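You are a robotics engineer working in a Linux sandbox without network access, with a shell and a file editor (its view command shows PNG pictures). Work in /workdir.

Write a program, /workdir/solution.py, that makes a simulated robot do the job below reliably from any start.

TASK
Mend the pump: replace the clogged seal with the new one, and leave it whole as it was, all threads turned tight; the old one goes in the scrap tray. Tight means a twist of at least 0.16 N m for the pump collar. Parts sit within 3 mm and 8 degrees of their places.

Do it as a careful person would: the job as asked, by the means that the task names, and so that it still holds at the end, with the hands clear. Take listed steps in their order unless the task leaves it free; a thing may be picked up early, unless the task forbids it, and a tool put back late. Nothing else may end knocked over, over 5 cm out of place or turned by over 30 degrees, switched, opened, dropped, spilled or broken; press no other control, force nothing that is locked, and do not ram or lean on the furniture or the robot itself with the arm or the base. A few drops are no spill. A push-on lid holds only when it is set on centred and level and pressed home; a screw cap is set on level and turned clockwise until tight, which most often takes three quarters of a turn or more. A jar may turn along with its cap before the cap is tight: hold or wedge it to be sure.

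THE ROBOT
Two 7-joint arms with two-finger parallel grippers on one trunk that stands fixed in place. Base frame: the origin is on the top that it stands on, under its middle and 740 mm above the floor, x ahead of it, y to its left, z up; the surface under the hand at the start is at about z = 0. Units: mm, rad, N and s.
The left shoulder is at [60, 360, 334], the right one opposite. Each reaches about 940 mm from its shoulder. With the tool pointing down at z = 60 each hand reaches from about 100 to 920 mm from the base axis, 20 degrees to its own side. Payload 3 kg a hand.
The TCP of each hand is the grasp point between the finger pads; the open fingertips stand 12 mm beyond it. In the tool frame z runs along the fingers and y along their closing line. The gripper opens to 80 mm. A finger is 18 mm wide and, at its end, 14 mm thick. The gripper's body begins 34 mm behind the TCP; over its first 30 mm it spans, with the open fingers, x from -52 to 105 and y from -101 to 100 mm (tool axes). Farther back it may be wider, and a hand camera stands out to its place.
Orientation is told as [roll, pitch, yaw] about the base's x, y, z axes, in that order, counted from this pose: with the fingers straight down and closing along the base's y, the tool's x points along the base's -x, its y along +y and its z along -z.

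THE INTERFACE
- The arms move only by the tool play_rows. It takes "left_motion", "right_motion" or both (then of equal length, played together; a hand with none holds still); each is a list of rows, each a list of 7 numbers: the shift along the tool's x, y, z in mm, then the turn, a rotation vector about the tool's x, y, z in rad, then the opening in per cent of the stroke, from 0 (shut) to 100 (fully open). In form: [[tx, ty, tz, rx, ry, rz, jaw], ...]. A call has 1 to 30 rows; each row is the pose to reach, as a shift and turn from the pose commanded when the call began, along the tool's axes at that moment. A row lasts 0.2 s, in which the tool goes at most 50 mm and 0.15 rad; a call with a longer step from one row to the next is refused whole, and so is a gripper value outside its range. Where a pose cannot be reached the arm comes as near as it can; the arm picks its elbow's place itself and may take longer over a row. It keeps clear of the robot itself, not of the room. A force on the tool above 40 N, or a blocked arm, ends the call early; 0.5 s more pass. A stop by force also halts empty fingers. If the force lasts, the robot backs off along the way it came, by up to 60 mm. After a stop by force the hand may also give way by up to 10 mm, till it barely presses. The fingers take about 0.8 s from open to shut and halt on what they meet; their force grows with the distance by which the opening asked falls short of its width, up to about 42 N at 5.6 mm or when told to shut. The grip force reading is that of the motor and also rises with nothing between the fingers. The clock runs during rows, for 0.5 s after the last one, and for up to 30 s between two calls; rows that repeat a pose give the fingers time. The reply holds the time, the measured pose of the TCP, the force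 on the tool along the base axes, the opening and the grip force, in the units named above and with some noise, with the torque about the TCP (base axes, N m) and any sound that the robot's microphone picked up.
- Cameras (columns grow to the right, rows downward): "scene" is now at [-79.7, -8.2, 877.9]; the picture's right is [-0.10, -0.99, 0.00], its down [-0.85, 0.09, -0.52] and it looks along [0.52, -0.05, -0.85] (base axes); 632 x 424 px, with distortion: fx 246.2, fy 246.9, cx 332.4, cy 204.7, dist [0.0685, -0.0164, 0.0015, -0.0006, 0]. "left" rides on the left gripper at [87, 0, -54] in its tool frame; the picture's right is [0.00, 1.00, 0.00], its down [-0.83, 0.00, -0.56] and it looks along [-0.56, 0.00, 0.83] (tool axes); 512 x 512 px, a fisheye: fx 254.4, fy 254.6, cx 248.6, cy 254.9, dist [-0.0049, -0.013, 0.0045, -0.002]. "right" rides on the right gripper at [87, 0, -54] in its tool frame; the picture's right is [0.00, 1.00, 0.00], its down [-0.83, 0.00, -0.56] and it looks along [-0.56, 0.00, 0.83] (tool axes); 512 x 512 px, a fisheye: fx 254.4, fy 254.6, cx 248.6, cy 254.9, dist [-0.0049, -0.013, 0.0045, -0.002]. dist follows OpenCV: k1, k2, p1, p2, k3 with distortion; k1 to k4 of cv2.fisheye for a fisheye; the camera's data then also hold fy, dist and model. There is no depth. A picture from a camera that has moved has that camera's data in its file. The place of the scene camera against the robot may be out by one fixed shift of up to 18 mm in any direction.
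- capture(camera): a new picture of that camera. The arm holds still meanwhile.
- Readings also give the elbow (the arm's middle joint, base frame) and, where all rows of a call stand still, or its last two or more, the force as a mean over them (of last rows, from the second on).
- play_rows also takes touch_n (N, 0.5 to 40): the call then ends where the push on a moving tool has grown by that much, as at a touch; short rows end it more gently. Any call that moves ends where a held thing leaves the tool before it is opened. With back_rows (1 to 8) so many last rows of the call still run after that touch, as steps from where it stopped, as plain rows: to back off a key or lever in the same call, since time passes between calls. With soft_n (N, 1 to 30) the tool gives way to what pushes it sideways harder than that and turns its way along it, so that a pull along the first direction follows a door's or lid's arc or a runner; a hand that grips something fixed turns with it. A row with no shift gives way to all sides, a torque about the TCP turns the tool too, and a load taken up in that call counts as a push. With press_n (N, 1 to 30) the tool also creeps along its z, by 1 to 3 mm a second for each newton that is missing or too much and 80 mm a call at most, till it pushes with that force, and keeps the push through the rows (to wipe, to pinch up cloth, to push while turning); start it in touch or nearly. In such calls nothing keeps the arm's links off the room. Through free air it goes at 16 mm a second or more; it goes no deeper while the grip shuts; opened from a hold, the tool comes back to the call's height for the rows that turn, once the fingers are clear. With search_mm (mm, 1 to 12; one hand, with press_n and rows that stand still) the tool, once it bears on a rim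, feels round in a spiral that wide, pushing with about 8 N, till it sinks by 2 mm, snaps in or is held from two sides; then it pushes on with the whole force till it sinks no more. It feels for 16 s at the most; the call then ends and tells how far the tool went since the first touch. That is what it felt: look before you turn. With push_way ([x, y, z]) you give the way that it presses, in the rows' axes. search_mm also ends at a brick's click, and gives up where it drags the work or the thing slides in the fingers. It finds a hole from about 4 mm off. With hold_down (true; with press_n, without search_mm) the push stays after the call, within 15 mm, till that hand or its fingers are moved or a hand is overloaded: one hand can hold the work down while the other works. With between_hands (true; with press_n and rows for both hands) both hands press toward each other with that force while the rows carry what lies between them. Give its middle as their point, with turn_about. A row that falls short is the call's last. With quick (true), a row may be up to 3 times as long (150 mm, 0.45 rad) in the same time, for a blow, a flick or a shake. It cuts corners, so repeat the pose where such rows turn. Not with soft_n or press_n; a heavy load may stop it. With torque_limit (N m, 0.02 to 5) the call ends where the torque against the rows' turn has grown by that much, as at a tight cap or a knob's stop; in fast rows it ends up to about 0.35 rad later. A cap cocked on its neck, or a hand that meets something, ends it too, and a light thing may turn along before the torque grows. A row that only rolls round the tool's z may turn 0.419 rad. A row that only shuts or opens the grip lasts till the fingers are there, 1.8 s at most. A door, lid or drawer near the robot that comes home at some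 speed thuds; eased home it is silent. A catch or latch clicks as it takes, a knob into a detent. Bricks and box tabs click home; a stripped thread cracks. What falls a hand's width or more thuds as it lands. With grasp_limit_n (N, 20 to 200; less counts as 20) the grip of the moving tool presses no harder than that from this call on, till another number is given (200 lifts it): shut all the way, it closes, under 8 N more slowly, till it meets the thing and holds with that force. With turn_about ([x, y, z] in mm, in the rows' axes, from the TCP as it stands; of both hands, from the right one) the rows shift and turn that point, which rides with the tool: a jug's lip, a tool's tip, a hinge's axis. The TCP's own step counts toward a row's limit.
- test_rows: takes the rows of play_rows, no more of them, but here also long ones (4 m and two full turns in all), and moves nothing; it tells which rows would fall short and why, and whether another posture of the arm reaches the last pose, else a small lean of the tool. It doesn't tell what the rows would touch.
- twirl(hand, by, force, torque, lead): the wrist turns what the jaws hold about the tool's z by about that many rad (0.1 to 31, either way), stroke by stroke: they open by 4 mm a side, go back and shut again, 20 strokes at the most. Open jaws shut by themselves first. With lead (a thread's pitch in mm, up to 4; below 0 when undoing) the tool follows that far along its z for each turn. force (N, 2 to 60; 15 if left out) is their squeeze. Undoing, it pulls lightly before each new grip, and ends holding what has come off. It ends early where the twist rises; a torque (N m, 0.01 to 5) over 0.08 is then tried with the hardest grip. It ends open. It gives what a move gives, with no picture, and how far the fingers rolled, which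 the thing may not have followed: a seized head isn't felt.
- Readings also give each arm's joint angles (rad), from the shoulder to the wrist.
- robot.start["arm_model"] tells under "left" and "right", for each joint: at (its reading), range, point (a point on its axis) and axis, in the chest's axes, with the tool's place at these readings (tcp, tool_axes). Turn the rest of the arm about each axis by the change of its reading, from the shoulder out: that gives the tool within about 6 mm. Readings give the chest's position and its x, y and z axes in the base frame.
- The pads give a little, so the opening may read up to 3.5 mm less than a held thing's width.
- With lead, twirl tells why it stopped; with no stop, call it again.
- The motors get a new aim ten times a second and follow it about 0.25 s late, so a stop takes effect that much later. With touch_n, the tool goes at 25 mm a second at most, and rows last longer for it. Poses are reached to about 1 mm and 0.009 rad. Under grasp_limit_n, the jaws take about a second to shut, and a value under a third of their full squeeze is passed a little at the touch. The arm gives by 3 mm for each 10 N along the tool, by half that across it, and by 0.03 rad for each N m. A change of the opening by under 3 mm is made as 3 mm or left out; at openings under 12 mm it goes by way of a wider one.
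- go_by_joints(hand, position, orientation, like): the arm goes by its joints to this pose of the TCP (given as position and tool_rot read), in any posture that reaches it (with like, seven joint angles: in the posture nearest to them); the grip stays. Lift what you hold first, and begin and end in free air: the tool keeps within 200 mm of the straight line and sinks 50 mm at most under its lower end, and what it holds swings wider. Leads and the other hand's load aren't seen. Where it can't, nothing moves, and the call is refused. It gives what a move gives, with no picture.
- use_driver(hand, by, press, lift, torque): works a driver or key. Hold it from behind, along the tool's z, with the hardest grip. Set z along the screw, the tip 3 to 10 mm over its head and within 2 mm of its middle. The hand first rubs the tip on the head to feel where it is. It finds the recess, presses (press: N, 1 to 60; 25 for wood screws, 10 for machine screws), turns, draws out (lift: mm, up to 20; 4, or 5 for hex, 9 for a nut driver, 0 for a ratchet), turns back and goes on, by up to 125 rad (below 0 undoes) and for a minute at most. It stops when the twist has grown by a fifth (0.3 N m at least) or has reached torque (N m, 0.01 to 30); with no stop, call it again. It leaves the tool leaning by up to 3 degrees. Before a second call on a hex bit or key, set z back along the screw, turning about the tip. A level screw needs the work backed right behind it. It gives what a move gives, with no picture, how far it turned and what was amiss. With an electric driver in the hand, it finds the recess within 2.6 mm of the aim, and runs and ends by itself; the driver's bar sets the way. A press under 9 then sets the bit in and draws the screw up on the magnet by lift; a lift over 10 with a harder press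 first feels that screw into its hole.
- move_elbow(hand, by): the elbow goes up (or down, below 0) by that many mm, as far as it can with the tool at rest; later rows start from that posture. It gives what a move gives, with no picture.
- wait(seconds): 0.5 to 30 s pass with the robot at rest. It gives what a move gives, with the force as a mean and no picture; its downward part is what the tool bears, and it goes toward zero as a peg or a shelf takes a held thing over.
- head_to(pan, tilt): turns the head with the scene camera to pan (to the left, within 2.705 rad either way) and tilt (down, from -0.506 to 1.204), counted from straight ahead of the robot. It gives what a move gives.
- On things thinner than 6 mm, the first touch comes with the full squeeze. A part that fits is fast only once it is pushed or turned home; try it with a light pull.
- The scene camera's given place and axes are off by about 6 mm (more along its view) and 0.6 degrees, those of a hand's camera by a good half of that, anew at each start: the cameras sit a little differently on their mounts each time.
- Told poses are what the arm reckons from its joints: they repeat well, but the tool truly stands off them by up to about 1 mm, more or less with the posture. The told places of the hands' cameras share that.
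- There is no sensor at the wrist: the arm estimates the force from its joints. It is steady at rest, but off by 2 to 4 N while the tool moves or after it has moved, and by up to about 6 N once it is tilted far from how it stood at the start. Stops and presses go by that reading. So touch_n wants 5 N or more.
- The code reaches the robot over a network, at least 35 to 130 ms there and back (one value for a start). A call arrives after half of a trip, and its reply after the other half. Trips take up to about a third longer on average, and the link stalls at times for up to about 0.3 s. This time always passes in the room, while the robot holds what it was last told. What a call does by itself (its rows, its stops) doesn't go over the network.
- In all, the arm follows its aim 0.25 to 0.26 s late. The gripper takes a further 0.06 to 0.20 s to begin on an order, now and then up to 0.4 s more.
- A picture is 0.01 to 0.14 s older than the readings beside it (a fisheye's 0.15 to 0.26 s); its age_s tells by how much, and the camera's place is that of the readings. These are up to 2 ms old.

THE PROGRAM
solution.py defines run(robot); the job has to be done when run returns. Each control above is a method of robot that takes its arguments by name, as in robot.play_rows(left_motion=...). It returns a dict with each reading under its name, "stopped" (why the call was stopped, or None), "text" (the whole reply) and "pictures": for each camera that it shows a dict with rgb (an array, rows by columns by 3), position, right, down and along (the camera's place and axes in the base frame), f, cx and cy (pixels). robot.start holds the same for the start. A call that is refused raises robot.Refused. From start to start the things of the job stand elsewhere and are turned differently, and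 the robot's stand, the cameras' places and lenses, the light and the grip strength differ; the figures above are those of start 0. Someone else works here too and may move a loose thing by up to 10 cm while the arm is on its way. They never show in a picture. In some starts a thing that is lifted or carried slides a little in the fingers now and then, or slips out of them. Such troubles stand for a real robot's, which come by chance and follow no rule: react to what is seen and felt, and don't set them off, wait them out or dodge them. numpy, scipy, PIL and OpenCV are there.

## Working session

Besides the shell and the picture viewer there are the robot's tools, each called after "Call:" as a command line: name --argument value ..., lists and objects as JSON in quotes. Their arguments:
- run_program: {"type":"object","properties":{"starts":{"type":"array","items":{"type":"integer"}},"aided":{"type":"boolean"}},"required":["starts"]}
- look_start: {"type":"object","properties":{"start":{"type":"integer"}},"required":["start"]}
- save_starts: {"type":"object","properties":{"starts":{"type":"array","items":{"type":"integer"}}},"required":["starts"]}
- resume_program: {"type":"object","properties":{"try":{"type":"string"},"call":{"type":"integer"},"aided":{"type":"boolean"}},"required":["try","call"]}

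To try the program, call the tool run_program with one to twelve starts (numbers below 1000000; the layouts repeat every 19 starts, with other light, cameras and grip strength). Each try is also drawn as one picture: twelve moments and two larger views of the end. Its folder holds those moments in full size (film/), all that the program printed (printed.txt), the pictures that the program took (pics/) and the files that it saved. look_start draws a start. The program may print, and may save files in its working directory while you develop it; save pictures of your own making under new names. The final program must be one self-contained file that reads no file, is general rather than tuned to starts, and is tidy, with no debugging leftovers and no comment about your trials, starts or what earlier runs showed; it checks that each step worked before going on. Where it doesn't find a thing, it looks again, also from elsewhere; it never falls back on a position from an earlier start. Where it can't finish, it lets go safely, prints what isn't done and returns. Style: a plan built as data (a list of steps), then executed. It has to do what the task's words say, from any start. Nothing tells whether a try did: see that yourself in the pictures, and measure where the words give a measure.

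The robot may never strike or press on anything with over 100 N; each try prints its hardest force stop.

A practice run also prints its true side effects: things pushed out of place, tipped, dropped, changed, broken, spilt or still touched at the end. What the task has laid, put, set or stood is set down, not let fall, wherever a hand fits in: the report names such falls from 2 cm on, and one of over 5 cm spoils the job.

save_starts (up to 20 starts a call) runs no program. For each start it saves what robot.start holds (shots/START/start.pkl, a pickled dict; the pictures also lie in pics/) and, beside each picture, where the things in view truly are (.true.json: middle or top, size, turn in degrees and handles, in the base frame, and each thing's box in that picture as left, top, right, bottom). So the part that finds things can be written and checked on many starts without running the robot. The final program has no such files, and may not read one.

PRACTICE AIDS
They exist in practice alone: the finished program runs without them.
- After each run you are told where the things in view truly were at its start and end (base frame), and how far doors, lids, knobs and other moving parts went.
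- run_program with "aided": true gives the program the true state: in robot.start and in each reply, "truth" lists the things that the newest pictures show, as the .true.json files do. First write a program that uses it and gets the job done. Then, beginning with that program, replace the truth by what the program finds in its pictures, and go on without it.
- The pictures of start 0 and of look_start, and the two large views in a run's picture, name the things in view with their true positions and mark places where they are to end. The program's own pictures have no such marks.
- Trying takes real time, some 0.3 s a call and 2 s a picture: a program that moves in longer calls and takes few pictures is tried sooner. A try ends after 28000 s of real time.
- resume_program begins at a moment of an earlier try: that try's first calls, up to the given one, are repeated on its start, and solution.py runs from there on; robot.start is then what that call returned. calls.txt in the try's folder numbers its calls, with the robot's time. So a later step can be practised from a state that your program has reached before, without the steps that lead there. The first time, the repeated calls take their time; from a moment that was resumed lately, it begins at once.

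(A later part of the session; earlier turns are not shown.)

```bash
cd /workdir; cat src/f1_view.py; cat src/z_dev.py; cat dev/sum.sh
```

```text
# ------------------------------------------------------------------ pictures

class View:
    """A picture with its camera."""

    def __init__(self, picture):
        self.picture, self.position = picture, np.array(picture["position"], float)
        self.axes = np.array([picture[key] for key in ("right", "down", "along")], float)
        self.rgb, self.tints = np.asarray(picture["rgb"], np.float32), {}
        rows, columns = np.indices(self.rgb.shape[:2])
        off = np.hypot(columns - picture["cx"], rows - picture["cy"]) / picture["f"]
        self.shown = np.float32(off < (1.05 if picture["model"] == "fisheye" else np.inf))

    def project(self, points):
        lens, k = self.picture, self.picture["dist"]
        x, y, z = np.moveaxis(((points - self.position) @ self.axes.T).astype(np.float32), -1, 0)
        if lens["model"] == "fisheye":
            off = np.hypot(x, y) + 1e-6
            angle = np.arctan2(off, z)
            square = np.minimum(angle * angle, 2)
            scale = angle / off * (1 + square * (k[0] + square * (k[1] + square * (k[2] + square * k[3]))))
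            x, y = x * scale, y * scale
        else:
            x, y = x / np.maximum(z, 1), y / np.maximum(z, 1)
            square = np.minimum(x * x + y * y, 3)
            scale = 1 + square * (k[0] + square * (k[1] + square * k[4])) + 2 * (k[2] * y + k[3] * x)
            x, y = x * scale + k[3] * square, y * scale + k[2] * square
        return np.stack([lens["f"] * x + lens["cx"], lens["fy"] * y + lens["cy"]], -1)

    def hide(self, points):
        """Disregard the part of the picture that the points span."""
        cv2.fillConvexPoly(self.shown, cv2.convexHull(np.clip(self.project(points), -2000, 2000).astype(np.int32)), 0)

    def hide_balls(self, balls):
        balls = balls[(balls[:, :3] - self.position) @ self.axes[2] > balls[:, 3]]
        rays = unit(balls[:, :3] - self.position)
        across = unit(np.cross(rays, self.axes[0]))
        for ball, axes in zip(balls, np.stack([across, np.cross(rays, across), rays], 1)):
            self.hide(ball[:3] + ring(1.1 * ball[3], 0, 12) @ axes)

    def tint(self, colour):
        """For each pixel, how surely it has that colour, or a fine grey grain, from 0 to 1."""
        if colour not in self.tints:
            self.tints[colour] = self.grain() if colour == "grain" else self.hue(*HUES[colour])
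        return self.tints[colour]

    def grain(self):
        grey = self.rgb.mean(-1)
        grain = blurred(np.abs(cv2.Laplacian(blurred(grey, 0.9), -1)), 1.2)
        noise = np.median(grain[self.shown > 0])
        colour = np.minimum(2 * blurred(self.tint("red") + self.tint("blue"), 2), 1)
        return blurred(np.clip((grain - 1.3 * noise) / (noise + 0.004 * grey), 0, 1) * (1 - colour), 3)

    def hue(self, channel, low, high):
        rgb = blurred(self.rgb, 0.6)
        lit = rgb[rgb.sum(-1) > 120][::5]
        rgb = rgb / np.median(lit / lit.mean(1, keepdims=True), axis=0)
        excess = (rgb[..., channel] - np.delete(rgb, channel, -1).max(-1)) / (rgb.sum(-1) + 30)
        return np.clip((excess - low) / (high - low), 0, 1)

    @cached_property
    def edges(self):
        """For each pixel, how clear an edge it is on, as a vector at twice the angle of the edge's normal."""
        square = slopes(blurred(self.rgb, 0.9)) ** 2
        power = np.abs(square).sum(-1) + 1e-3
        nearby, noise = blurred(power, 3), np.percentile(power[self.shown > 0], 30)
        clarity = np.maximum(power - 0.7 * nearby, 0) / (0.4 * power + 0.7 * nearby + 3 * noise + 1)
        edges = self.shown * clarity * square.sum(-1) / power
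        return np.dstack([edges.real, edges.imag]).astype(np.float32)

    @cached_property
    def stripes(self):
        """For each pixel, how clearly fine stripes run there, as a vector like those of the edges."""
        grey = blurred(self.rgb.mean(-1), 0.7)
        square = slopes(grey - blurred(grey, 2.5)) ** 2
        sums = blurred(np.dstack([square.real, square.imag, np.abs(square)]), 1.8)
        noise = np.median(np.abs(square)[self.shown > 0])
        return (sums[..., :2] / (sums[..., 2:] + 4 * noise + 1) * self.shown[..., None]).astype(np.float32)

    def normals(self, lines):
        """The pixels of lines (points, each followed by its direction) and the normals there."""
        pixels = self.project(lines[..., :3])
        return pixels, unit(self.project(lines[..., :3] + lines[..., 3:]) - pixels + 1e-6)[..., ::-1] * [1, -1]

    def match(self, lines):
        """How well the lines lie on edges, as far as they show: about 1 at best."""
        pixels, normals = self.normals(lines[None])
        return along(self.edges, pixels, normals).sum() / max(sample(self.shown, pixels).sum(), len(lines) / 2, 1)

    def slide(self, lines, reach):
        """The shift, within the reach along each axis, that brings the lines on the clearest edges."""
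        shifts, normals = combinations(*(about(0, far, 1.2) for far in reach)).T, self.normals(lines)[1]
        return shifts[np.argmax(along(self.edges, self.project(lines[:, :3] + shifts[:, None]), normals).sum(1))]

    def settle(self, lines, pivot, spread):
        """The small shift and turn about the pivot, within about the spread, that fit the lines to the edges."""
        numbers, nudges = np.zeros(6), np.vstack([np.zeros(6), 0.1 * np.eye(6)])
        for reach in (2, 2, 1.5, 1.5, 1.2, 1.2, 1.2, 1.2):
            moves, offsets = (numbers + nudges) * spread, reach * np.linspace(-2, 2, 17)
            moved = carried(lines - np.r_[pivot, 0, 0, 0], pivot + moves[:, :3], turned(moves[:, 3:]))
            pixels, normals = self.normals(moved)
            across = along(self.edges, pixels[0][:, None] + offsets[:, None] * normals[0][:, None], normals[0][:, None])
            votes = np.maximum(across, 0) ** 3 * np.exp(-0.5 * (offsets / reach) ** 2)
            misses, weights = votes @ offsets / (votes.sum(1) + 1e-9), np.minimum(votes.max(1), 1)
            rates = ((pixels[1:] - pixels[0]) * normals[0]).sum(-1) / 0.1
            numbers += np.linalg.solve(rates * weights @ rates.T + np.eye(6), rates * weights @ misses - numbers)
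        move = numbers * spread
        return move[:3], turned(move[3:])


HUES = {"red": (0, 0.1, 0.3), "green": (1, 0.015, 0.06), "blue": (2, 0.04, 0.14)}


def blurred(layer, width):
    return cv2.GaussianBlur(layer, (0, 0), width)


def slopes(layer):
    return cv2.Sobel(layer, -1, 1, 0, ksize=1) + 1j * cv2.Sobel(layer, -1, 0, 1, ksize=1)


def sample(layer, pixels):
    return cv2.remap(layer, np.float32(pixels), None, cv2.INTER_LINEAR)


def along(layer, pixels, normals):
    """How clearly the edges or stripes of a layer run along lines with these normals: from -1 to 1."""
    vectors, (x, y) = sample(layer, pixels), np.moveaxis(normals, -1, 0)
    return vectors[..., 0] * (x * x - y * y) + vectors[..., 1] * 2 * x * y


def climb(score, start, spread, rounds=9, size=120):
    """The numbers near start that score best, found by a cloud of trials that draws together; and their score."""
    random, middle, cover = np.random.default_rng(0), np.array(start, float), np.diag(np.square(spread))
    for _ in range(rounds):
        trials = random.multivariate_normal(middle, cover, size)
        best = trials[np.argsort(-score(trials))[:size // 8]]
        middle, cover = best.mean(0), (best - middle).T @ (best - middle) / len(best)
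    return middle, score(middle[None])[0]


def seek(score, values, peaks=3):
    """Try every combination of the values, then climb from the best few; return the best numbers and their score."""
    trials = combinations(*values).T
    steps = np.array([value[1] - value[0] if len(value) > 1 else 1e-6 for value in values])
    scores = np.concatenate([score(chunk) for chunk in np.array_split(trials, 1 + len(trials) // 2000)])
    found = []
    for _ in range(peaks):
        best = trials[np.argmax(scores)]
        found.append(climb(score, best, steps / 2))
        scores[(np.abs(trials - best) < 2.5 * steps).all(1)] = -np.inf
    return max(found, key=lambda peak: peak[1])


def about(middle, reach, step):
    count = round(reach / step)
    return middle + step * np.arange(-count, count + 1)


# ------------------------------------------------------------------ things as patterns of colour

@dataclass
class Pattern:
    """Points of a thing that have a colour, and points round about that do not."""
    colour: str
    inside: np.ndarray
    outside: np.ndarray
    step: float          # how finely it has to be sought
    turn: float          # how far round it has to be sought

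    def scorer(self, view, height):
        """Scores poses (x, y, yaw) at a height: 1 where it is seen whole, 0 where hidden and -1 where missing."""
        tint = view.tint(self.colour)
        layers = [(self.inside, np.float32((2 * tint - 1) * view.shown)),
                  (self.outside, np.float32(-1.5 * tint * view.shown))]

        def score(poses):
            turn, place = about_z(poses[:, 2]).swapaxes(1, 2), poses[:, None] * [1, 1, 0] + height * UP
            return sum(sample(layer, view.project(points @ turn + place)).mean(1) for points, layer in layers)
        return score


def ring(radius, height, count):
    angles = np.arange(count) * math.tau / count
    return np.column_stack([radius * np.cos(angles), radius * np.sin(angles), np.full(count, height)])


def rim(half_x, half_y, height, count=32):
    """Points round a level rectangle."""
    points = ring(1, 0, count)
    return points / np.abs(points).max(1, keepdims=True) * [half_x, half_y, 0] + height * UP


def leaflet_pattern():
    """The green jugs that are printed on the leaflet."""
    prints = [(155, 226, 33, 24), (-99, 54, 34, 34), (104, 43, 26, 18), (49, 216, 19, 13), (-52, 212, 15, 11),
              (-154, 215, 19, 13), (152, 126, 18, 13), (50, 124, 16, 11), (-52, 123, 14, 10)]
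    inside = np.vstack([rim(0.6 * wide, 0.6 * high, 0, 8) + [y, up, 0] for y, up, wide, high in prints])
    outside = np.vstack([rim(wide + 15, high + 15, 0, 12) + [y, up, 0] for y, up, wide, high in prints])
    face = np.array([[0, 1, 0], [math.sin(LEAFLET_LEAN), 0, math.cos(LEAFLET_LEAN)], [0, 0, 0]])
    foot = np.array([-LEAFLET_DEPTH / 2, 0, 0])
    return Pattern("green", foot + inside @ face, foot + outside @ face, 14, 48 * DEG)


PATTERNS = {
    "leaflet": leaflet_pattern(),
    "jug": Pattern("green", rim(48, 48, 68), np.vstack([rim(62, 62, 68), rim(76, 76, 68)]), 10, 40 * DEG),
    "tray": Pattern("red", np.vstack([rim(50, 40, 22), rim(25, 20, 22, 8)]), rim(61, 51, 22), 12, 90 * DEG),
    "new seal": Pattern("blue", ring(10, 12, 12), ring(20, 12, 12), 5, 0),
    "spring": Pattern("grain", np.vstack([ring(5, 2, 6), ring(9.5, 7, 12), ring(9.5, 13, 12), ring(5, 18, 6)]),
                      ring(26, 10, 24), 3, 0),
    "standing spring": Pattern("grain", np.vstack([ring(8.5, up, 12) for up in (2, 9, 16, 23)]),
                               ring(24, 11, 24), 3, 0),
}


def spot(view, name, middle, reach):
    """Seek a thing round a place by its pattern; return it with its score."""
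    pattern = PATTERNS[name]
    xs, ys = (about(at, far, pattern.step) for at, far in zip(middle[:2], np.broadcast_to(reach, 2)))
    (x, y, yaw), score = seek(pattern.scorer(view, middle[2]), (xs, ys, about(0, pattern.turn, 8 * DEG)))
    return Thing(np.array([x, y, middle[2]], float), yaw), score


def shows(view, name, thing):
    """The score of a thing's pattern just where the thing is thought to be."""
    return PATTERNS[name].scorer(view, thing.place[2])(np.array([[*thing.place[:2], thing.yaw]]))[0]


# ------------------------------------------------------------------ things as outlines

def stroke(start, end, pitch=3.0):
    """A straight edge as lines: points along it, each followed by its direction."""
    way = np.subtract(end, start)
    count = math.ceil(np.linalg.norm(way) / pitch)
    return np.hstack([start + np.outer((np.arange(count) + 0.5) / count, way), np.tile(unit(way), (count, 1))])


def carried(lines, place, axes):
    """Lines given in a thing's own axes, for one pose of it or for several."""
    axes = axes.swapaxes(-1, -2)
    return np.concatenate([lines[:, :3] @ axes + place[..., None, :], lines[:, 3:] @ axes], -1)


def outline(rings, eye, others=()):
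    """The edges of upright cylinders that show from the eye, past one another and past the others."""
    lines, away, bearing = [], math.hypot(*eye[:2]), math.atan2(eye[1], eye[0])
    for radius, low, high in rings:
        around = ring(1, 0, int(3 * radius) + 6)
        lines += [np.hstack([radius * around + height * UP, np.cross(UP, around)]) for height in {low, high}]
        for side in (-1, 1) if high > low and away > radius else ():
            foot = about_z(bearing + side * math.acos(radius / away)) @ [radius, 0, 0]
            lines.append(stroke(foot + low * UP, foot + high * UP))
    lines = np.vstack(lines)
    for radius, low, high in (*rings, *others):
        points, way = lines[:, :3], eye - lines[:, :3]
        enter, leave = np.sort((np.array([[low + 0.1], [high - 0.1]]) - points[:, 2]) / way[:, 2], 0).clip(0, 1)
        nearest = np.clip(-(points * way)[:, :2].sum(1) / (way[:, :2] ** 2).sum(1), enter, leave)
        inside = np.linalg.norm((points + nearest[:, None] * way)[:, :2], axis=1) < radius - 0.1
        lines = lines[~(inside & (leave > enter) & (high > low))]
    return lines


def spout_outline(part, eye):
    """The edges of the head's spout that show from the eye."""
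    across, up = math.copysign(4.9, eye[1]), 15.1 + math.copysign(3.6, eye[2] - 15)
    faces = [[(across, 11.5), (across, 18.7)]] if abs(eye[1]) > 25 else []
    if abs(eye[2] - 15) > 20 or not faces:
        faces.append([(-4.9, up), (4.9, up)])
    return np.vstack([stroke((part.radius + 4, *edge), (part.spout - 2, *edge), 2) for edge in set(sum(faces, []))]
                     + [stroke((part.spout, *a), (part.spout, *b), 2) for a, b in faces])


def part_outline(view, part, thing, body=True, spout=True):
    axes = thing.axes
    foot = part.foot(thing.place, axes)
    eye = (view.position - foot) @ axes
    lines = ([outline(part.rings, eye)] if body else []) + ([spout_outline(part, eye)] if spout and part.spout else [])
    return carried(np.vstack(lines), foot, axes)


def pad_outline(opening):
    """The edges of the finger pads as a hand's camera sees them, in the tool's axes."""
    corners = np.array([(8.6, 0.3, 9.1), (8.6, 9.7, 9.3), (8.6, 9.9, -5.2),
                        (-9.4, 8.9, -5.8), (-9.4, 0.6, -5.7), (-9.4, 0.5, -1.2)])
    lines = np.vstack([stroke(a, b, 1.3) for a, b in zip(corners, corners[1:])]) + [0, opening / 2, 0, 0, 0, 0]
    return np.vstack([lines, lines * [1, -1, 1, 1, -1, 1]])


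def sight(view, name, thing, reach):
    """Seek a part by its outline. Unless the reach is long, it is expected to be turned about as it was."""
    part, sweep = PARTS[name], math.pi if reach > 15 else 0.25

    def slid(yaw):
        lines = part_outline(view, part, replace(thing, yaw=yaw), spout=thing.on_side)
        shift = view.slide(lines, (reach, reach, 0))
        return view.match(lines + np.r_[shift, 0, 0, 0]), Thing(thing.place + shift, yaw, thing.lie)

    def spout_match(trial):
        expected = abs(wrap(trial.yaw - thing.yaw)) < sweep + 0.1
        return view.match(part_outline(view, part, trial, body=False)) + 0.3 * expected

    yaws = about(thing.yaw, sweep * thing.on_side, (8 if part.spout else 12) * DEG)
    found = max(map(slid, yaws), key=itemgetter(0))[1]
    if part.spout:
        yaws = about(found.yaw, 0.08 if thing.on_side else sweep if thing.site == "pump" else math.pi, 1.5 * DEG)
        found = max((replace(found, yaw=yaw) for yaw in yaws), key=spout_match)
    spread = (2, 2, 0, 0, 0, 0.05 * bool(part.spout or thing.on_side))
    shift, turn = view.settle(part_outline(view, part, found), found.place, spread)
    return Thing(found.place + shift, found.yaw + heading(turn), found.lie)


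def recognise(view, name, thing, reach, lies):
    """Seek a part in each of the lies; return the one that accounts for the most edges, with its score."""
    sights = [sight(view, name, replace(thing, lie=lie), reach) for lie in lies]
    outlines = [part_outline(view, PARTS[name], found) for found in sights]
    best = np.argmax([view.match(lines) * len(lines) ** 0.75 for lines in outlines])
    return sights[best], view.match(outlines[best])


def coiling(view, spring):
    """How well the stripes in the picture run along the coils of the spring."""
    part, axes = PARTS["spring"], spring.axes
    foot = part.foot(spring.place, axes)
    coils = [(part.radius - 0.7, height, height) for height in np.arange(1, part.height, 2)]
    lines = outline(coils, (view.position - foot) @ axes, [(part.radius - 0.9, 0, part.height)])
    return along(view.stripes, *view.normals(carried(lines, foot, axes)[None])).mean()


def sight_spring(view, thing, reach):
    """Seek the spring by its grain, and tell by its coils how it stands or lies; return it with its score."""
    found, score = spot(view, "spring", thing.place, reach)
    if score < 0.4:
        return found, 0.0
    standing = spot(view, "standing spring", found.place, 9)[0]
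    lying = max((Thing(found.place, yaw, ON_SIDE) for yaw in about(thing.yaw, math.pi / 2, 5 * DEG)),
                key=partial(coiling, view))
    found = standing if coiling(view, standing) > 0.78 * coiling(view, lying) else lying
    return found, (score + coiling(view, found)) / 2


def pump_outline(view, axis, heights):
    """The edges of the barrel and of the parts that are in the pump, with their undersides at the given heights."""
    solid, spring = list(BARREL), []
    for name, height in heights.items():
        (spring if name == "spring" else solid).extend(np.add(PARTS[name].rings, (0, height, height)).tolist())
    return carried(outline(solid, view.position - axis, spring), axis, np.eye(3))




# ---- development log
import json,builtins,time,traceback
NAMES={'head':'pump head','spring':'pump spring','collar':'pump collar','old seal':'clogged seal','new seal':'new seal','tray':'scrap tray','jug':'green paint jug','leaflet':'pump leaflet'}
np.set_printoptions(suppress=True,precision=1,linewidth=200)
G={'log':[]}
def print(*a):
    s=' '.join(map(str,a)); t=G['job'].body.now['time_s'] if 'job' in G else 0
    with open('log.txt','a') as f: builtins.print('%4.0f'%t,s,file=f)
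    if not s.startswith(' ') and not s.endswith(': done'): builtins.print('%4.0f'%t,s[:200])
def wrapm(cls,name):
    def deco(f):
        old=getattr(cls,name); setattr(cls,name,lambda self,*a,**k:f(old,self,*a,**k))
    return deco
@wrapm(Job,'__init__')
def _(old,self,robot): old(self,robot); G['job']=self
@wrapm(Body,'call')
def _(old,self,control,**a):
    try: r=old(self,control,**a)
    except self.robot.Refused as e: print('   REFUSED',control,a.get('hand'),np.round(a.get('position',0)),e); raise
    for l in r['text'].split('\n'):
        if not l.startswith(('left_','right_','chest','head pan','time_s','left joints','right joints')) and 'as much as was asked' not in l and 'stops so far' not in l and control!='capture': print('   |',control,l[:200])
    if control=='capture':
        j=G['job']; h=j.hold
        G['log'].append(dict(cam=a['camera'],what=['any'],things={n:[*t.place,t.yaw,list(t.lie)] for n,t in j.things.items()},hold=h and [h.name,h.hand,h.place.tolist(),h.axes.tolist(),h.rest.tolist(),bool(h.fallen)],lost=sorted(j.lost),mounts={k:[x.tolist() for x in m] for k,m in j.eyes.mounts.items()},truth=r.get('truth') or [],now={k:v for k,v in self.now.items() if k.startswith(('left_','right_','time'))}))
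        json.dump(G['log'],open('looks.json','w'))
    return r
def truth(name):
    T={t['name']:t for t in G['log'][-1]['truth']}; t=T.get(NAMES[name]) or (name=='jug' and (T.get('pump barrel') or T.get('pump plunger') or T.get('pump collar')))
    if not t: return None
    c=t.get('centre') or t['top']; p=np.array([*c[:2],t.get('foot_top_z',[0])[0]*(name!='jug')]); yaw=(t['yaw']-90)*DEG
    if name=='head' and t.get('tilt') in (0,None): p[:2]-=17.5*np.array([math.cos(yaw),math.sin(yaw)])
    return Thing(p,yaw),t.get('tilt')
def err(name,thing):
    t=truth(name)
    return '' if not t else 'err %s%s%s'%(thing.place-t[0].place,' yaw %.1f'%(wrap(thing.yaw-t[0].yaw)/DEG) if name=='head' else '',' TILT %s'%t[1] if t[1] else '')+(' LIE %s yaw %.0f'%(thing.lie,thing.yaw/DEG) if thing.fallen else '')
@wrapm(Job,'see')
def _(old,self,hand,name):
    G['sc']=[]; before=replace(self.things[name]); r=old(self,hand,name); n='jug' if before.site=='pump' else name
    print('   see #%d'%len(G['log']),hand,name,r,self.things[n].place,'shift',self.things[name].place-before.place,err(n,self.things[n]),'yaw %.1f'%(self.things['head'].yaw/DEG) if 'head' in self.things and (name=='head' or n=='jug') else '',np.round(G['sc'][:1]+sorted(G['sc'][1:])[::-1][:3],2).tolist(),
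          'held '+err(self.hold.name,self.held_thing()) if self.hold else '')
    return r
@wrapm(Eyes,'candidate')
def _(old,self,*a): r=old(self,*a); G['sc'].append(float(r[1])); return r
@wrapm(Eyes,'pump')
def _(old,self,view,reach):
    r=old(self,view,reach); H={n:t.place[2] for n,t in self.room.things.items() if t.site=='pump'}
    G['sc'].append(float(view.match(pump_outline(view,self.room.things['jug'].place if r is None else r,H)))); return r
_spot=spot
def spot(view,name,middle,reach):
    r=_spot(view,name,middle,reach)
    if view.picture['model']!='fisheye': G.setdefault('gl',[]).append('%s %.2f'%(name,r[1]))
    elif name=='tray': G['sc'].append(float(r[1]))
    return r
@wrapm(Eyes,'glance')
def _(old,self):
    G['gl']=[]; r=old(self); print('   glance',*G['gl'],*[('MOVED',n,self.room.things[n].place,err(n,self.room.things[n])) for n in r]); return r
@wrapm(Eyes,'changes')
def _(old,self,n):
    r=old(self,n); t=truth(n); print('   changes',*[p for p in r],'true',t and t[0].place,t and t[1]); return r
@wrapm(Eyes,'correct')
def _(old,self,shift): old(self,shift); print('   afar',G.get('gl'),shift,{n:t.place for n,t in self.afar.items()})
def angles(axes): return (Rotation.from_matrix(axes*[1,-1,-1]).as_euler('yxz')[[2,0,1]]/DEG).round()
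@wrapm(Body,'approach')
def _(old,self,station,*a):
    if G.get('st') is not station: print('  station',station.hand,station.point,angles(station.axes))
    G['st']=station; return old(self,station,*a)
@wrapm(Body,'lower')
def _(old,self,hand,height,**k):
    r=old(self,hand,height,**k); print('   lower',hand,'to %.1f: %+.1f'%(height,r-height),self.now[hand+'_wrist_force']); return r
@wrapm(Body,'spin')
def _(old,self,hand,angle,*a,**k):
    r=old(self,hand,angle,*a,**k)
    if self.opening[hand]==0: print('   spin %.2f of %.2f'%(r[0],angle),r[1],self.pose(hand)[0],self.now[hand+'_wrist_torque'],self.now[hand+'_wrist_force'],'z %.1f'%G['job'].things['collar'].place[2])
    return r
@wrapm(Job,'close_on')
def _(old,self,hand,name):
    old(self,hand,name)
    if name!='collar' or self.things[name].site!='pump': print('   width %.1f'%self.body.width(hand))
@wrapm(Job,'press_home')
def _(old,self,hand): r=old(self,hand); print('   pressed',r,self.held_thing().place); return r
@wrapm(Job,'tug')
def _(old,self,*a): r=old(self,*a); print('   tug',a,r,self.held_thing().place,self.body.lift_force(a[0]),self.body.lift_force(a[1])); return r
#!/bin/bash
for d in /workdir/runs/$1*; do echo "== $(basename $d) $(tail -1 $d/log.txt | cut -c1-60)"; grep -v "The pump is mended" $d/printed.txt | cut -c1-170; grep -E "REFUSED|pressed False|Traceback|fell short|out of reach" $d/log.txt | cut -c1-170 | head -8; done
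```

Call:
run_program --starts '[1000,1001,1002,1003,1004,1005,1006,1007,1008,1009,1010,1011]' --aided false

```text
start 1000: the program ran to its end; ended at 547 s after 331 calls; force stops 0; side effects: none; picture: runs/046_start1000/film.png
truly, at the start (base frame, mm): new seal middle [63.0, -135.0, 8.0], turned 4.0 degrees; pump collar middle [170.0, 50.0, 100.0], turned -90.0 degrees; pump head middle [152.0, 50.0, 154.0], turned -90.0 degrees; scrap tray top [233.0, -177.0, 4.0], turned -98.0 degrees; pump leaflet middle [384.0, 154.0, 133.0], turned -101.0 degrees; scrap tray middle [233.0, -177.0, 13.0], turned -98.0 degrees; green paint jug middle [170.0, 50.0, 46.0], turned -90.0 degrees
truly, at the end (base frame, mm): pump barrel middle [170.0, 50.0, 64.0], turned -90.0 degrees; pump plunger middle [170.0, 50.0, 105.0], turned -86.0 degrees; new seal middle [170.0, 50.0, 109.0], turned -8.0 degrees; pump spring middle [170.0, 50.0, 131.0], turned -24.0 degrees; pump collar middle [170.0, 50.0, 100.0], turned 139.0 degrees; pump head middle [152.0, 50.0, 155.0], turned -89.0 degrees; clogged seal middle [232.0, -177.0, 12.0], turned -95.0 degrees; scrap tray top [233.0, -177.0, 4.0], turned -98.0 degrees
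look over the table: done
find the pump: done
pull the head off: done
set the head aside: done
set the spring aside: done
unscrew the collar: done
set the collar aside: done
put the clogged seal in the scrap tray: done
fit the new seal: done
set the collar on: done
turn the collar tight: done
put the spring back: the spring has been moved
put the spring back: done
press the head on: done
check the spout: done
take the hands clear: done
The pump is mended.

start 1001: the program ran to its end; ended at 548 s after 337 calls; force stops 0; side effects: none; picture: runs/046_start1001/film.png
truly, at the start (base frame, mm): new seal middle [277.0, -65.0, 8.0], turned -136.0 degrees; pump spring middle [170.0, 150.0, 131.0], turned -90.0 degrees; pump collar middle [170.0, 150.0, 100.0], turned -90.0 degrees; pump head middle [152.0, 150.0, 154.0], turned -90.0 degrees; scrap tray top [163.0, -146.0, 4.0], turned -22.0 degrees; pump leaflet middle [388.0, 237.0, 133.0], turned -92.0 degrees; green paint jug middle [170.0, 150.0, 46.0], turned -90.0 degrees
truly, at the end (base frame, mm): pump plunger middle [170.0, 150.0, 105.0], turned -93.0 degrees; new seal middle [170.0, 150.0, 109.0], turned -116.0 degrees; pump spring middle [171.0, 150.0, 131.0], turned -72.0 degrees; pump collar middle [170.0, 150.0, 100.0], turned -21.0 degrees; pump head middle [153.0, 150.0, 154.0], turned -91.0 degrees; clogged seal middle [165.0, -147.0, 12.0], turned 74.0 degrees; scrap tray top [163.0, -146.0, 4.0], turned -22.0 degrees; pump leaflet middle [388.0, 237.0, 133.0], turned -92.0 degrees
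look over the table: done
find the pump: done
pull the head off: done
set the head aside: done
set the spring aside: done
unscrew the collar: done
set the collar aside: done
put the clogged seal in the scrap tray: done
fit the new seal: done
set the collar on: done
turn the collar tight: done
put the spring back: done
press the head on: done
check the spout: done
take the hands clear: done
The pump is mended.

start 1002: the program ran to its end; ended at 576 s after 342 calls; force stops 0; side effects: none; picture: runs/046_start1002/film.png
truly, at the start (base frame, mm): new seal middle [166.0, -72.0, 8.0], turned -50.0 degrees; pump collar middle [120.0, 100.0, 100.0], turned -90.0 degrees; pump head middle [102.0, 100.0, 154.0], turned -90.0 degrees; scrap tray top [132.0, -172.0, 4.0], turned -21.0 degrees; pump leaflet middle [399.0, 36.0, 133.0], turned -97.0 degrees
truly, at the end (base frame, mm): new seal middle [120.0, 100.0, 109.0], turned -48.0 degrees; pump collar middle [120.0, 100.0, 100.0], turned -75.0 degrees; pump head middle [102.0, 100.0, 154.0], turned -90.0 degrees; clogged seal middle [129.0, -174.0, 12.0], turned 72.0 degrees; scrap tray top [132.0, -172.0, 4.0], turned -21.0 degrees
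look over the table: done
find the pump: done
pull the head off: done
set the head aside: done
set the spring aside: done
unscrew the collar: done
set the collar aside: done
put the clogged seal in the scrap tray: done
fit the new seal: done
set the collar on: the collar has been moved
set the collar on: done
turn the collar tight: done
put the spring back: done
press the head on: done
check the spout: done
take the hands clear: done
The pump is mended.

start 1003: the program ran to its end; ended at 503 s after 310 calls; force stops 0; side effects: none; picture: runs/046_start1003/film.png
truly, at the start (base frame, mm): pump plunger middle [170.0, 100.0, 105.0], turned -90.0 degrees; new seal middle [246.0, -9.0, 8.0], turned -35.0 degrees; pump spring middle [170.0, 100.0, 131.0], turned -90.0 degrees; pump collar middle [170.0, 100.0, 100.0], turned -90.0 degrees; pump head middle [152.0, 100.0, 154.0], turned -90.0 degrees; scrap tray top [200.0, -220.0, 4.0], turned -90.0 degrees; pump leaflet middle [463.0, -10.0, 133.0], turned -77.0 degrees; scrap tray middle [200.0, -220.0, 13.0], turned -90.0 degrees
truly, at the end (base frame, mm): new seal middle [170.0, 100.0, 109.0], turned -23.0 degrees; pump collar middle [170.0, 100.0, 100.0], turned -14.0 degrees; pump head middle [152.0, 100.0, 154.0], turned -90.0 degrees; clogged seal middle [197.0, -217.0, 12.0], turned 36.0 degrees; scrap tray top [200.0, -220.0, 4.0], turned -90.0 degrees
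look over the table: done
find the pump: done
pull the head off: done
set the head aside: done
set the spring aside: done
unscrew the collar: done
set the collar aside: done
put the clogged seal in the scrap tray: done
fit the new seal: done
set the collar on: done
turn the collar tight: done
put the spring back: done
press the head on: done
check the spout: done
take the hands clear: done
The pump is mended.

start 1004: the program ran to its end; ended at 517 s after 303 calls; force stops 0; side effects: none; picture: runs/046_start1004/film.png
truly, at the start (base frame, mm): new seal middle [108.0, -29.0, 8.0], turned 61.0 degrees; pump collar middle [170.0, 150.0, 100.0], turned -90.0 degrees; pump head middle [152.0, 150.0, 154.0], turned -90.0 degrees; scrap tray top [145.0, -147.0, 4.0], turned -19.0 degrees; pump leaflet middle [456.0, 84.0, 133.0], turned -90.0 degrees; green paint jug middle [170.0, 150.0, 46.0], turned -90.0 degrees
truly, at the end (base frame, mm): pump plunger middle [170.0, 150.0, 105.0], turned -90.0 degrees; pump spring middle [171.0, 150.0, 131.0], turned -69.0 degrees; pump collar middle [170.0, 150.0, 100.0], turned -78.0 degrees; pump head middle [152.0, 150.0, 154.0], turned -89.0 degrees; clogged seal middle [143.0, -148.0, 12.0], turned 82.0 degrees; scrap tray top [145.0, -147.0, 4.0], turned -19.0 degrees
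look over the table: done
find the pump: done
pull the head off: done
set the head aside: done
set the spring aside: done
unscrew the collar: done
set the collar aside: done
put the clogged seal in the scrap tray: done
fit the new seal: done
set the collar on: done
turn the collar tight: done
put the spring back: done
press the head on: done
check the spout: done
take the hands clear: done
The pump is mended.

start 1005: the program ran to its end; ended at 615 s after 371 calls; force stops 0; side effects: none; picture: runs/046_start1005/film.png
truly, at the start (base frame, mm): new seal middle [136.0, -55.0, 8.0], turned 124.0 degrees; pump collar middle [120.0, 100.0, 100.0], turned -90.0 degrees; pump head middle [102.0, 100.0, 154.0], turned -90.0 degrees; scrap tray top [150.0, -220.0, 4.0], turned -90.0 degrees; pump leaflet middle [402.0, 53.0, 133.0], turned -79.0 degrees
truly, at the end (base frame, mm): pump collar middle [120.0, 100.0, 100.0], turned -167.0 degrees; pump head middle [102.0, 100.0, 154.0], turned -90.0 degrees; clogged seal middle [154.0, -220.0, 12.0], turned 1.0 degrees; scrap tray top [150.0, -220.0, 4.0], turned -90.0 degrees
look over the table: done
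find the pump: done
pull the head off: done
set the head aside: done
set the spring aside: done
unscrew the collar: done
set the collar aside: done
put the clogged seal in the scrap tray: done
fit the new seal: done
set the collar on: done
turn the collar tight: done
put the spring back: done
press the head on: the head is not where it was
press the head on: done
check the spout: done
take the hands clear: done
The pump is mended.

start 1006: the program ran to its end; ended at 545 s after 320 calls; force stops 0; side effects: none; picture: runs/046_start1006/film.png
truly, at the start (base frame, mm): pump plunger middle [170.0, 150.0, 105.0], turned -90.0 degrees; new seal middle [128.0, 0.0, 8.0], turned -46.0 degrees; pump spring middle [170.0, 150.0, 131.0], turned -90.0 degrees; pump collar middle [170.0, 150.0, 100.0], turned -90.0 degrees; pump head middle [152.0, 150.0, 154.0], turned -90.0 degrees; scrap tray top [200.0, -170.0, 4.0], turned -90.0 degrees; pump leaflet middle [460.0, 68.0, 133.0], turned -94.0 degrees; green paint jug middle [170.0, 150.0, 46.0], turned -90.0 degrees; scrap tray middle [200.0, -170.0, 13.0], turned -90.0 degrees
truly, at the end (base frame, mm): pump plunger middle [170.0, 149.0, 105.0], turned -91.0 degrees; new seal middle [170.0, 150.0, 109.0], turned -78.0 degrees; pump spring middle [171.0, 150.0, 131.0], turned -120.0 degrees; pump collar middle [170.0, 150.0, 100.0], turned 92.0 degrees; pump head middle [152.0, 149.0, 154.0], turned -89.0 degrees; clogged seal middle [197.0, -169.0, 12.0], turned -74.0 degrees; scrap tray top [200.0, -170.0, 4.0], turned -90.0 degrees
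look over the table: done
find the pump: done
pull the head off: done
set the head aside: done
set the spring aside: done
unscrew the collar: done
set the collar aside: done
put the clogged seal in the scrap tray: done
fit the new seal: done
set the collar on: done
turn the collar tight: done
put the spring back: done
press the head on: done
check the spout: done
take the hands clear: done
The pump is mended.

start 1007: the program ran to its end; ended at 532 s after 333 calls; force stops 0; side effects: none; picture: runs/046_start1007/film.png
truly, at the start (base frame, mm): new seal middle [139.0, -52.0, 8.0], turned 20.0 degrees; pump collar middle [120.0, 100.0, 100.0], turned -90.0 degrees; pump head middle [102.0, 100.0, 154.0], turned -90.0 degrees; scrap tray top [150.0, -220.0, 4.0], turned -90.0 degrees; pump leaflet middle [409.0, 199.0, 133.0], turned -87.0 degrees
truly, at the end (base frame, mm): new seal middle [120.0, 100.0, 109.0], turned 8.0 degrees; pump spring middle [120.0, 100.0, 131.0], turned -15.0 degrees; pump collar middle [120.0, 100.0, 100.0], turned -136.0 degrees; pump head middle [102.0, 100.0, 154.0], turned -91.0 degrees; clogged seal middle [149.0, -217.0, 12.0], turned -4.0 degrees; scrap tray top [150.0, -220.0, 4.0], turned -90.0 degrees; pump leaflet middle [409.0, 199.0, 133.0], turned -87.0 degrees
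look over the table: done
find the pump: done
pull the head off: done
set the head aside: done
set the spring aside: done
unscrew the collar: done
set the collar aside: done
put the clogged seal in the scrap tray: done
fit the new seal: done
set the collar on: done
turn the collar tight: done
put the spring back: done
press the head on: done
check the spout: done
take the hands clear: done
The pump is mended.

start 1008: the program ran to its end; ended at 549 s after 330 calls; force stops 0; side effects: none; picture: runs/046_start1008/film.png
truly, at the start (base frame, mm): pump plunger middle [170.0, 50.0, 105.0], turned -90.0 degrees; new seal middle [207.0, -168.0, 8.0], turned -105.0 degrees; pump spring middle [170.0, 50.0, 131.0], turned -90.0 degrees; pump collar middle [170.0, 50.0, 100.0], turned -90.0 degrees; pump head middle [152.0, 50.0, 154.0], turned -90.0 degrees; scrap tray top [200.0, -270.0, 4.0], turned -90.0 degrees; pump leaflet middle [367.0, 84.0, 133.0], turned -87.0 degrees; scrap tray middle [200.0, -270.0, 13.0], turned -90.0 degrees
truly, at the end (base frame, mm): pump barrel middle [170.0, 50.0, 64.0], turned -90.0 degrees; pump plunger middle [170.0, 50.0, 105.0], turned -90.0 degrees; new seal middle [170.0, 50.0, 109.0], turned -86.0 degrees; pump spring middle [170.0, 51.0, 131.0], turned -93.0 degrees; pump collar middle [170.0, 50.0, 100.0], turned 161.0 degrees; pump head middle [152.0, 50.0, 154.0], turned -90.0 degrees; clogged seal middle [205.0, -269.0, 12.0], turned -17.0 degrees; scrap tray top [200.0, -270.0, 4.0], turned -90.0 degrees
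look over the table: done
find the pump: done
pull the head off: done
set the head aside: done
set the spring aside: done
unscrew the collar: done
set the collar aside: done
put the clogged seal in the scrap tray: done
fit the new seal: done
set the collar on: done
turn the collar tight: done
put the spring back: done
press the head on: done
check the spout: done
take the hands clear: done
The pump is mended.

start 1009: the program ran to its end; ended at 507 s after 309 calls; force stops 0; side effects: none; picture: runs/046_start1009/film.png
truly, at the start (base frame, mm): new seal middle [245.0, -29.0, 8.0], turned -154.0 degrees; pump collar middle [170.0, 100.0, 100.0], turned -90.0 degrees; pump head middle [152.0, 100.0, 154.0], turned -90.0 degrees; scrap tray top [205.0, -137.0, 4.0], turned 97.0 degrees; pump leaflet middle [434.0, 31.0, 133.0], turned -85.0 degrees
truly, at the end (base frame, mm): new seal middle [170.0, 100.0, 109.0], turned -135.0 degrees; pump collar middle [170.0, 100.0, 100.0], turned -26.0 degrees; pump head middle [152.0, 100.0, 154.0], turned -90.0 degrees; clogged seal middle [205.0, -136.0, 12.0], turned 65.0 degrees; scrap tray top [205.0, -137.0, 4.0], turned 97.0 degrees
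look over the table: done
find the pump: done
pull the head off: done
set the head aside: done
set the spring aside: done
unscrew the collar: done
set the collar aside: done
put the clogged seal in the scrap tray: done
fit the new seal: done
set the collar on: done
turn the collar tight: done
put the spring back: done
press the head on: done
check the spout: done
take the hands clear: done
The pump is mended.

start 1010: the program ran to its end; ended at 594 s after 361 calls; force stops 0; side effects: none; picture: runs/046_start1010/film.png
truly, at the start (base frame, mm): new seal middle [162.0, -59.0, 8.0], turned -179.0 degrees; pump collar middle [170.0, 150.0, 100.0], turned -90.0 degrees; pump head middle [152.0, 150.0, 154.0], turned -90.0 degrees; scrap tray top [166.0, -143.0, 4.0], turned -180.0 degrees; pump leaflet middle [359.0, 87.0, 133.0], turned -93.0 degrees
truly, at the end (base frame, mm): pump plunger middle [170.0, 150.0, 105.0], turned -91.0 degrees; new seal middle [170.0, 150.0, 109.0], turned -176.0 degrees; pump spring middle [170.0, 150.0, 131.0], turned -84.0 degrees; pump collar middle [170.0, 150.0, 100.0], turned 1.0 degrees; pump head middle [152.0, 150.0, 153.0], turned -90.0 degrees; clogged seal middle [166.0, -141.0, 12.0], turned 48.0 degrees; scrap tray top [166.0, -143.0, 4.0], turned -180.0 degrees
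look over the table: done
find the pump: done
pull the head off: done
set the head aside: done
set the spring aside: done
unscrew the collar: done
set the collar aside: done
put the clogged seal in the scrap tray: done
fit the new seal: done
set the collar on: done
turn the collar tight: done
put the spring back: done
press the head on: done
check the spout: done
take the hands clear: done
The pump is mended.

start 1011: the program ran to its end; ended at 751 s after 471 calls; force stops 0; side effects: none; picture: runs/046_start1011/film.png
truly, at the start (base frame, mm): new seal middle [119.0, 24.0, 8.0], turned 4.0 degrees; pump collar middle [70.0, 150.0, 100.0], turned -90.0 degrees; pump head middle [52.0, 150.0, 154.0], turned -90.0 degrees; scrap tray top [100.0, -170.0, 4.0], turned -90.0 degrees; pump leaflet middle [281.0, 241.0, 133.0], turned -92.0 degrees
truly, at the end (base frame, mm): pump barrel middle [70.0, 150.0, 64.0], turned -91.0 degrees; pump plunger middle [70.0, 150.0, 105.0], turned -88.0 degrees; new seal middle [70.0, 150.0, 109.0], turned -42.0 degrees; pump collar middle [70.0, 150.0, 100.0], turned -70.0 degrees; pump head middle [52.0, 150.0, 155.0], turned -91.0 degrees; clogged seal middle [100.0, -166.0, 12.0], turned 83.0 degrees; scrap tray top [100.0, -170.0, 4.0], turned -90.0 degrees; pump leaflet middle [281.0, 241.0, 133.0], turned -92.0 degrees
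look over the table: done
find the pump: done
pull the head off: the head does not come off
pull the head off: done
set the head aside: done
set the spring aside: done
unscrew the collar: done
set the collar aside: done
put the clogged seal in the scrap tray: done
fit the new seal: done
set the collar on: done
turn the collar tight: done
put the spring back: done
press the head on: done
check the spout: done
take the hands clear: done
The pump is mended.
```

View /workdir/runs/046_start1005/film.png

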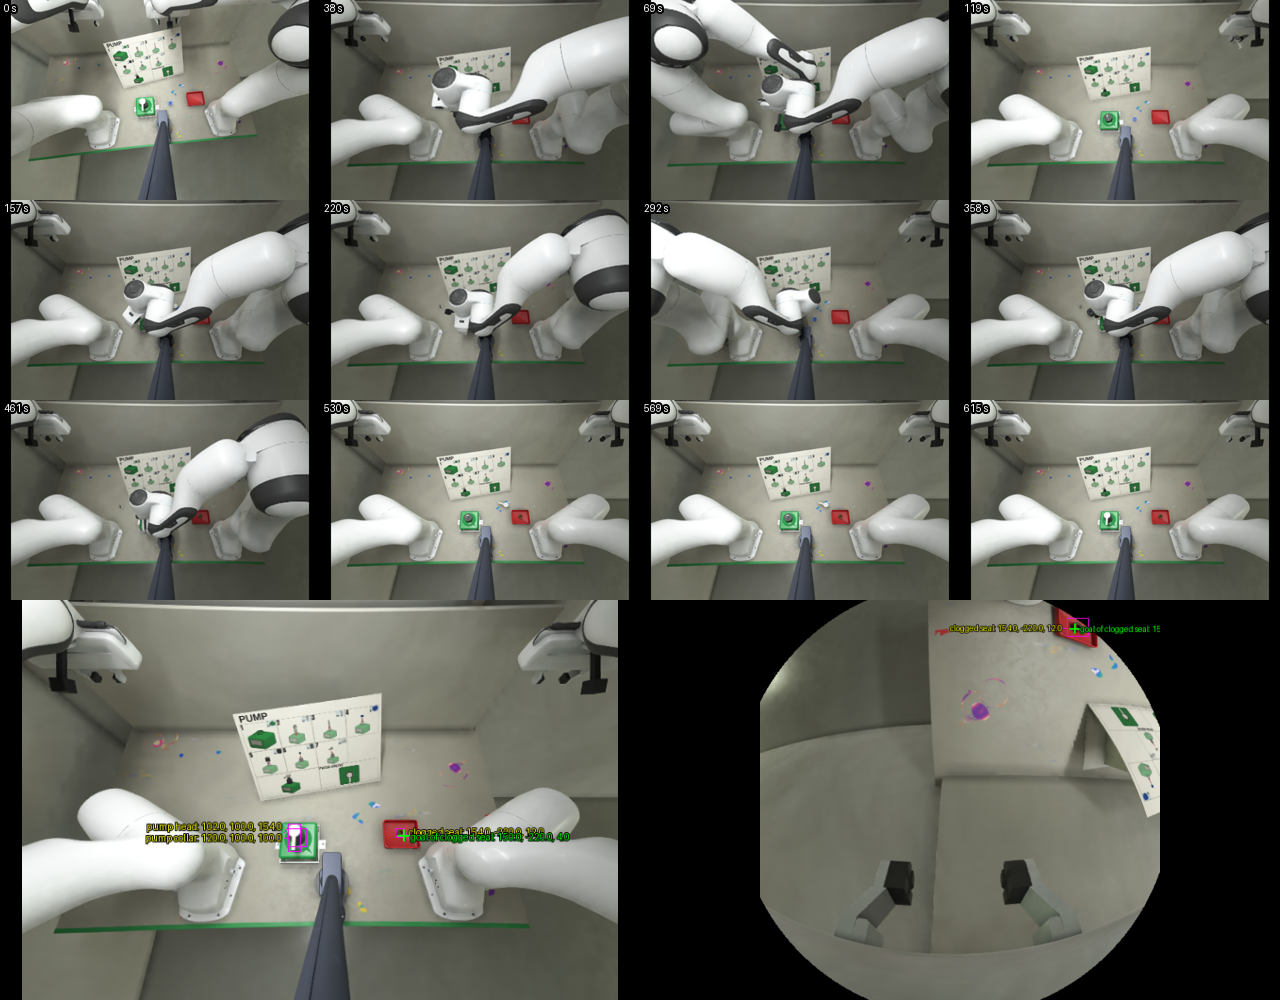

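View /workdir/runs/046_start1011/film.png

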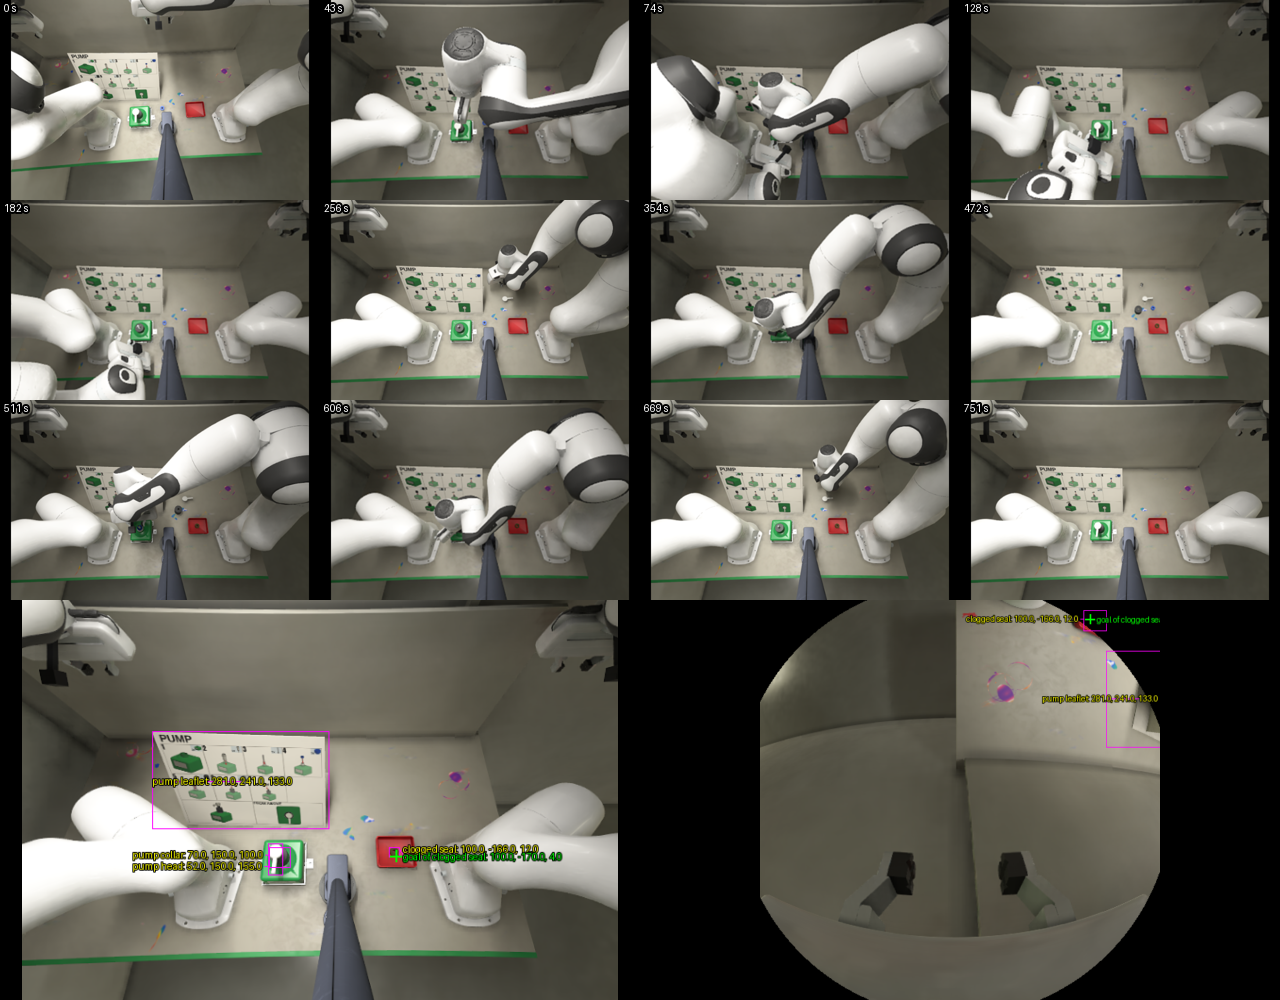

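```bash
cd /workdir; ls runs/046_start1011 runs/046_start1011/film; head -70 runs/046_start1011/calls.txt | cut -c1-220
```

```text
runs/046_start1011:
calls.txt
film
film.png
pics
printed.txt
solution.py

runs/046_start1011/film:
00_0s.png
01_43s.png
02_74s.png
03_128s.png
04_182s.png
05_256s.png
06_354s.png
07_472s.png
08_511s.png
09_606s.png
10_669s.png
11_751s.png
1 1.0 s play_rows
2 1.8 s play_rows
3 3.5 s go_by_joints
4 5.2 s go_by_joints
5 6.9 s go_by_joints
6 8.2 s go_by_joints
7 9.9 s go_by_joints
8 11.4 s go_by_joints
9 12.8 s go_by_joints
10 13.9 s wait
11 13.9 s capture
12 15.1 s wait
13 15.2 s capture
14 16.4 s head_to
15 17.5 s wait
16 17.6 s capture
17 19.9 s wait
18 19.9 s capture
19 22.3 s go_by_joints
20 24.3 s go_by_joints
21 26.4 s go_by_joints
22 27.6 s go_by_joints
23 29.7 s go_by_joints
24 31.7 s go_by_joints
25 32.7 s wait
26 32.8 s capture
27 42.7 s go_by_joints
28 44.0 s go_by_joints
29 45.9 s go_by_joints
30 47.0 s go_by_joints
31 48.9 s go_by_joints
32 50.7 s go_by_joints
33 51.8 s wait
34 51.9 s capture
35 53.9 s play_rows
36 55.9 s go_by_joints
37 57.3 s go_by_joints
38 58.8 s go_by_joints
39 60.2 s go_by_joints
40 61.8 s go_by_joints
41 63.5 s go_by_joints
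42 64.7 s play_rows
43 66.6 s go_by_joints
44 68.8 s go_by_joints
45 70.2 s go_by_joints
46 71.8 s go_by_joints
47 73.2 s go_by_joints
48 74.3 s wait
49 74.3 s capture
50 76.0 s go_by_joints
51 80.2 s play_rows
52 81.3 s play_rows
53 83.9 s play_rows
54 86.5 s play_rows
55 87.9 s play_rows
56 88.9 s play_rows
57 90.2 s play_rows
58 91.8 s play_rows
59 93.2 s play_rows
60 95.0 s play_rows
61 102.7 s go_by_joints
62 104.2 s go_by_joints
63 105.5 s go_by_joints
64 106.7 s go_by_joints
65 108.2 s go_by_joints
66 110.0 s go_by_joints
67 111.9 s go_by_joints
68 113.0 s go_by_joints
69 114.6 s go_by_joints
70 116.2 s go_by_joints
```

```bash
cd /workdir; ls runs/046_start1005/pics | head -150 | tr '\n' ' '; cat runs/046_start1005/pics/$(ls runs/046_start1005/pics | grep json | tail -3 | head -1) | head -c 900
```

```text
000_left.json 000_left.png 000_right.json 000_right.png 000_scene.json 000_scene.png 011_left.json 011_left.png 013_right.json 013_right.png 016_scene.json 016_scene.png 018_scene.json 018_scene.png 026_right.json 026_right.png 035_scene.json 035_scene.png 053_right.json 053_right.png 091_scene.json 091_scene.png 102_right.json 102_right.png 104_scene.json 104_scene.png 110_right.json 110_right.png 117_scene.json 117_scene.png 127_right.json 127_right.png 129_scene.json 129_scene.png 135_right.json 135_right.png 165_scene.json 165_scene.png 174_right.json 174_right.png 182_scene.json 182_scene.png 188_left.json 188_left.png 195_scene.json 195_scene.png 200_left.json 200_left.png 213_scene.json 213_scene.png 221_right.json 221_right.png 228_scene.json 228_scene.png 234_right.json 234_right.png 240_right.json 240_right.png 242_scene.json 242_scene.png 246_right.json 246_right.png 252_scene.json 252_scene.png 258_right.json 258_right.png 264_right.json 264_right.png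 266_scene.json 266_scene.png 270_right.json 270_right.png 308_scene.json 308_scene.png 316_right.json 316_right.png 322_scene.json 322_scene.png 328_right.json 328_right.png 334_right.json 334_right.png 336_scene.json 336_scene.png 342_right.json 342_right.png 348_scene.json 348_scene.png 350_scene.json 350_scene.png 357_left.json 357_left.png 361_left.json 361_left.png 370_scene.json 370_scene.png 375_right.json 375_right.png 381_scene.json 381_scene.png 386_right.json 386_right.png 400_right.json 400_right.png 402_scene.json 402_scene.png {"position": [188.5, 88.0, 257.3], "right": [-0.1809, -0.9835, -0.0022], "down": [-0.9277, 0.1699, 0.3325], "along": [-0.3266, 0.0623, -0.9431], "f": 254.4, "cx": 248.6, "cy": 254.9, "fy": 254.6, "dist": [-0.0049, -0.013, 0.0045, -0.002], "model": "fisheye", "age_s": 0.176}
```

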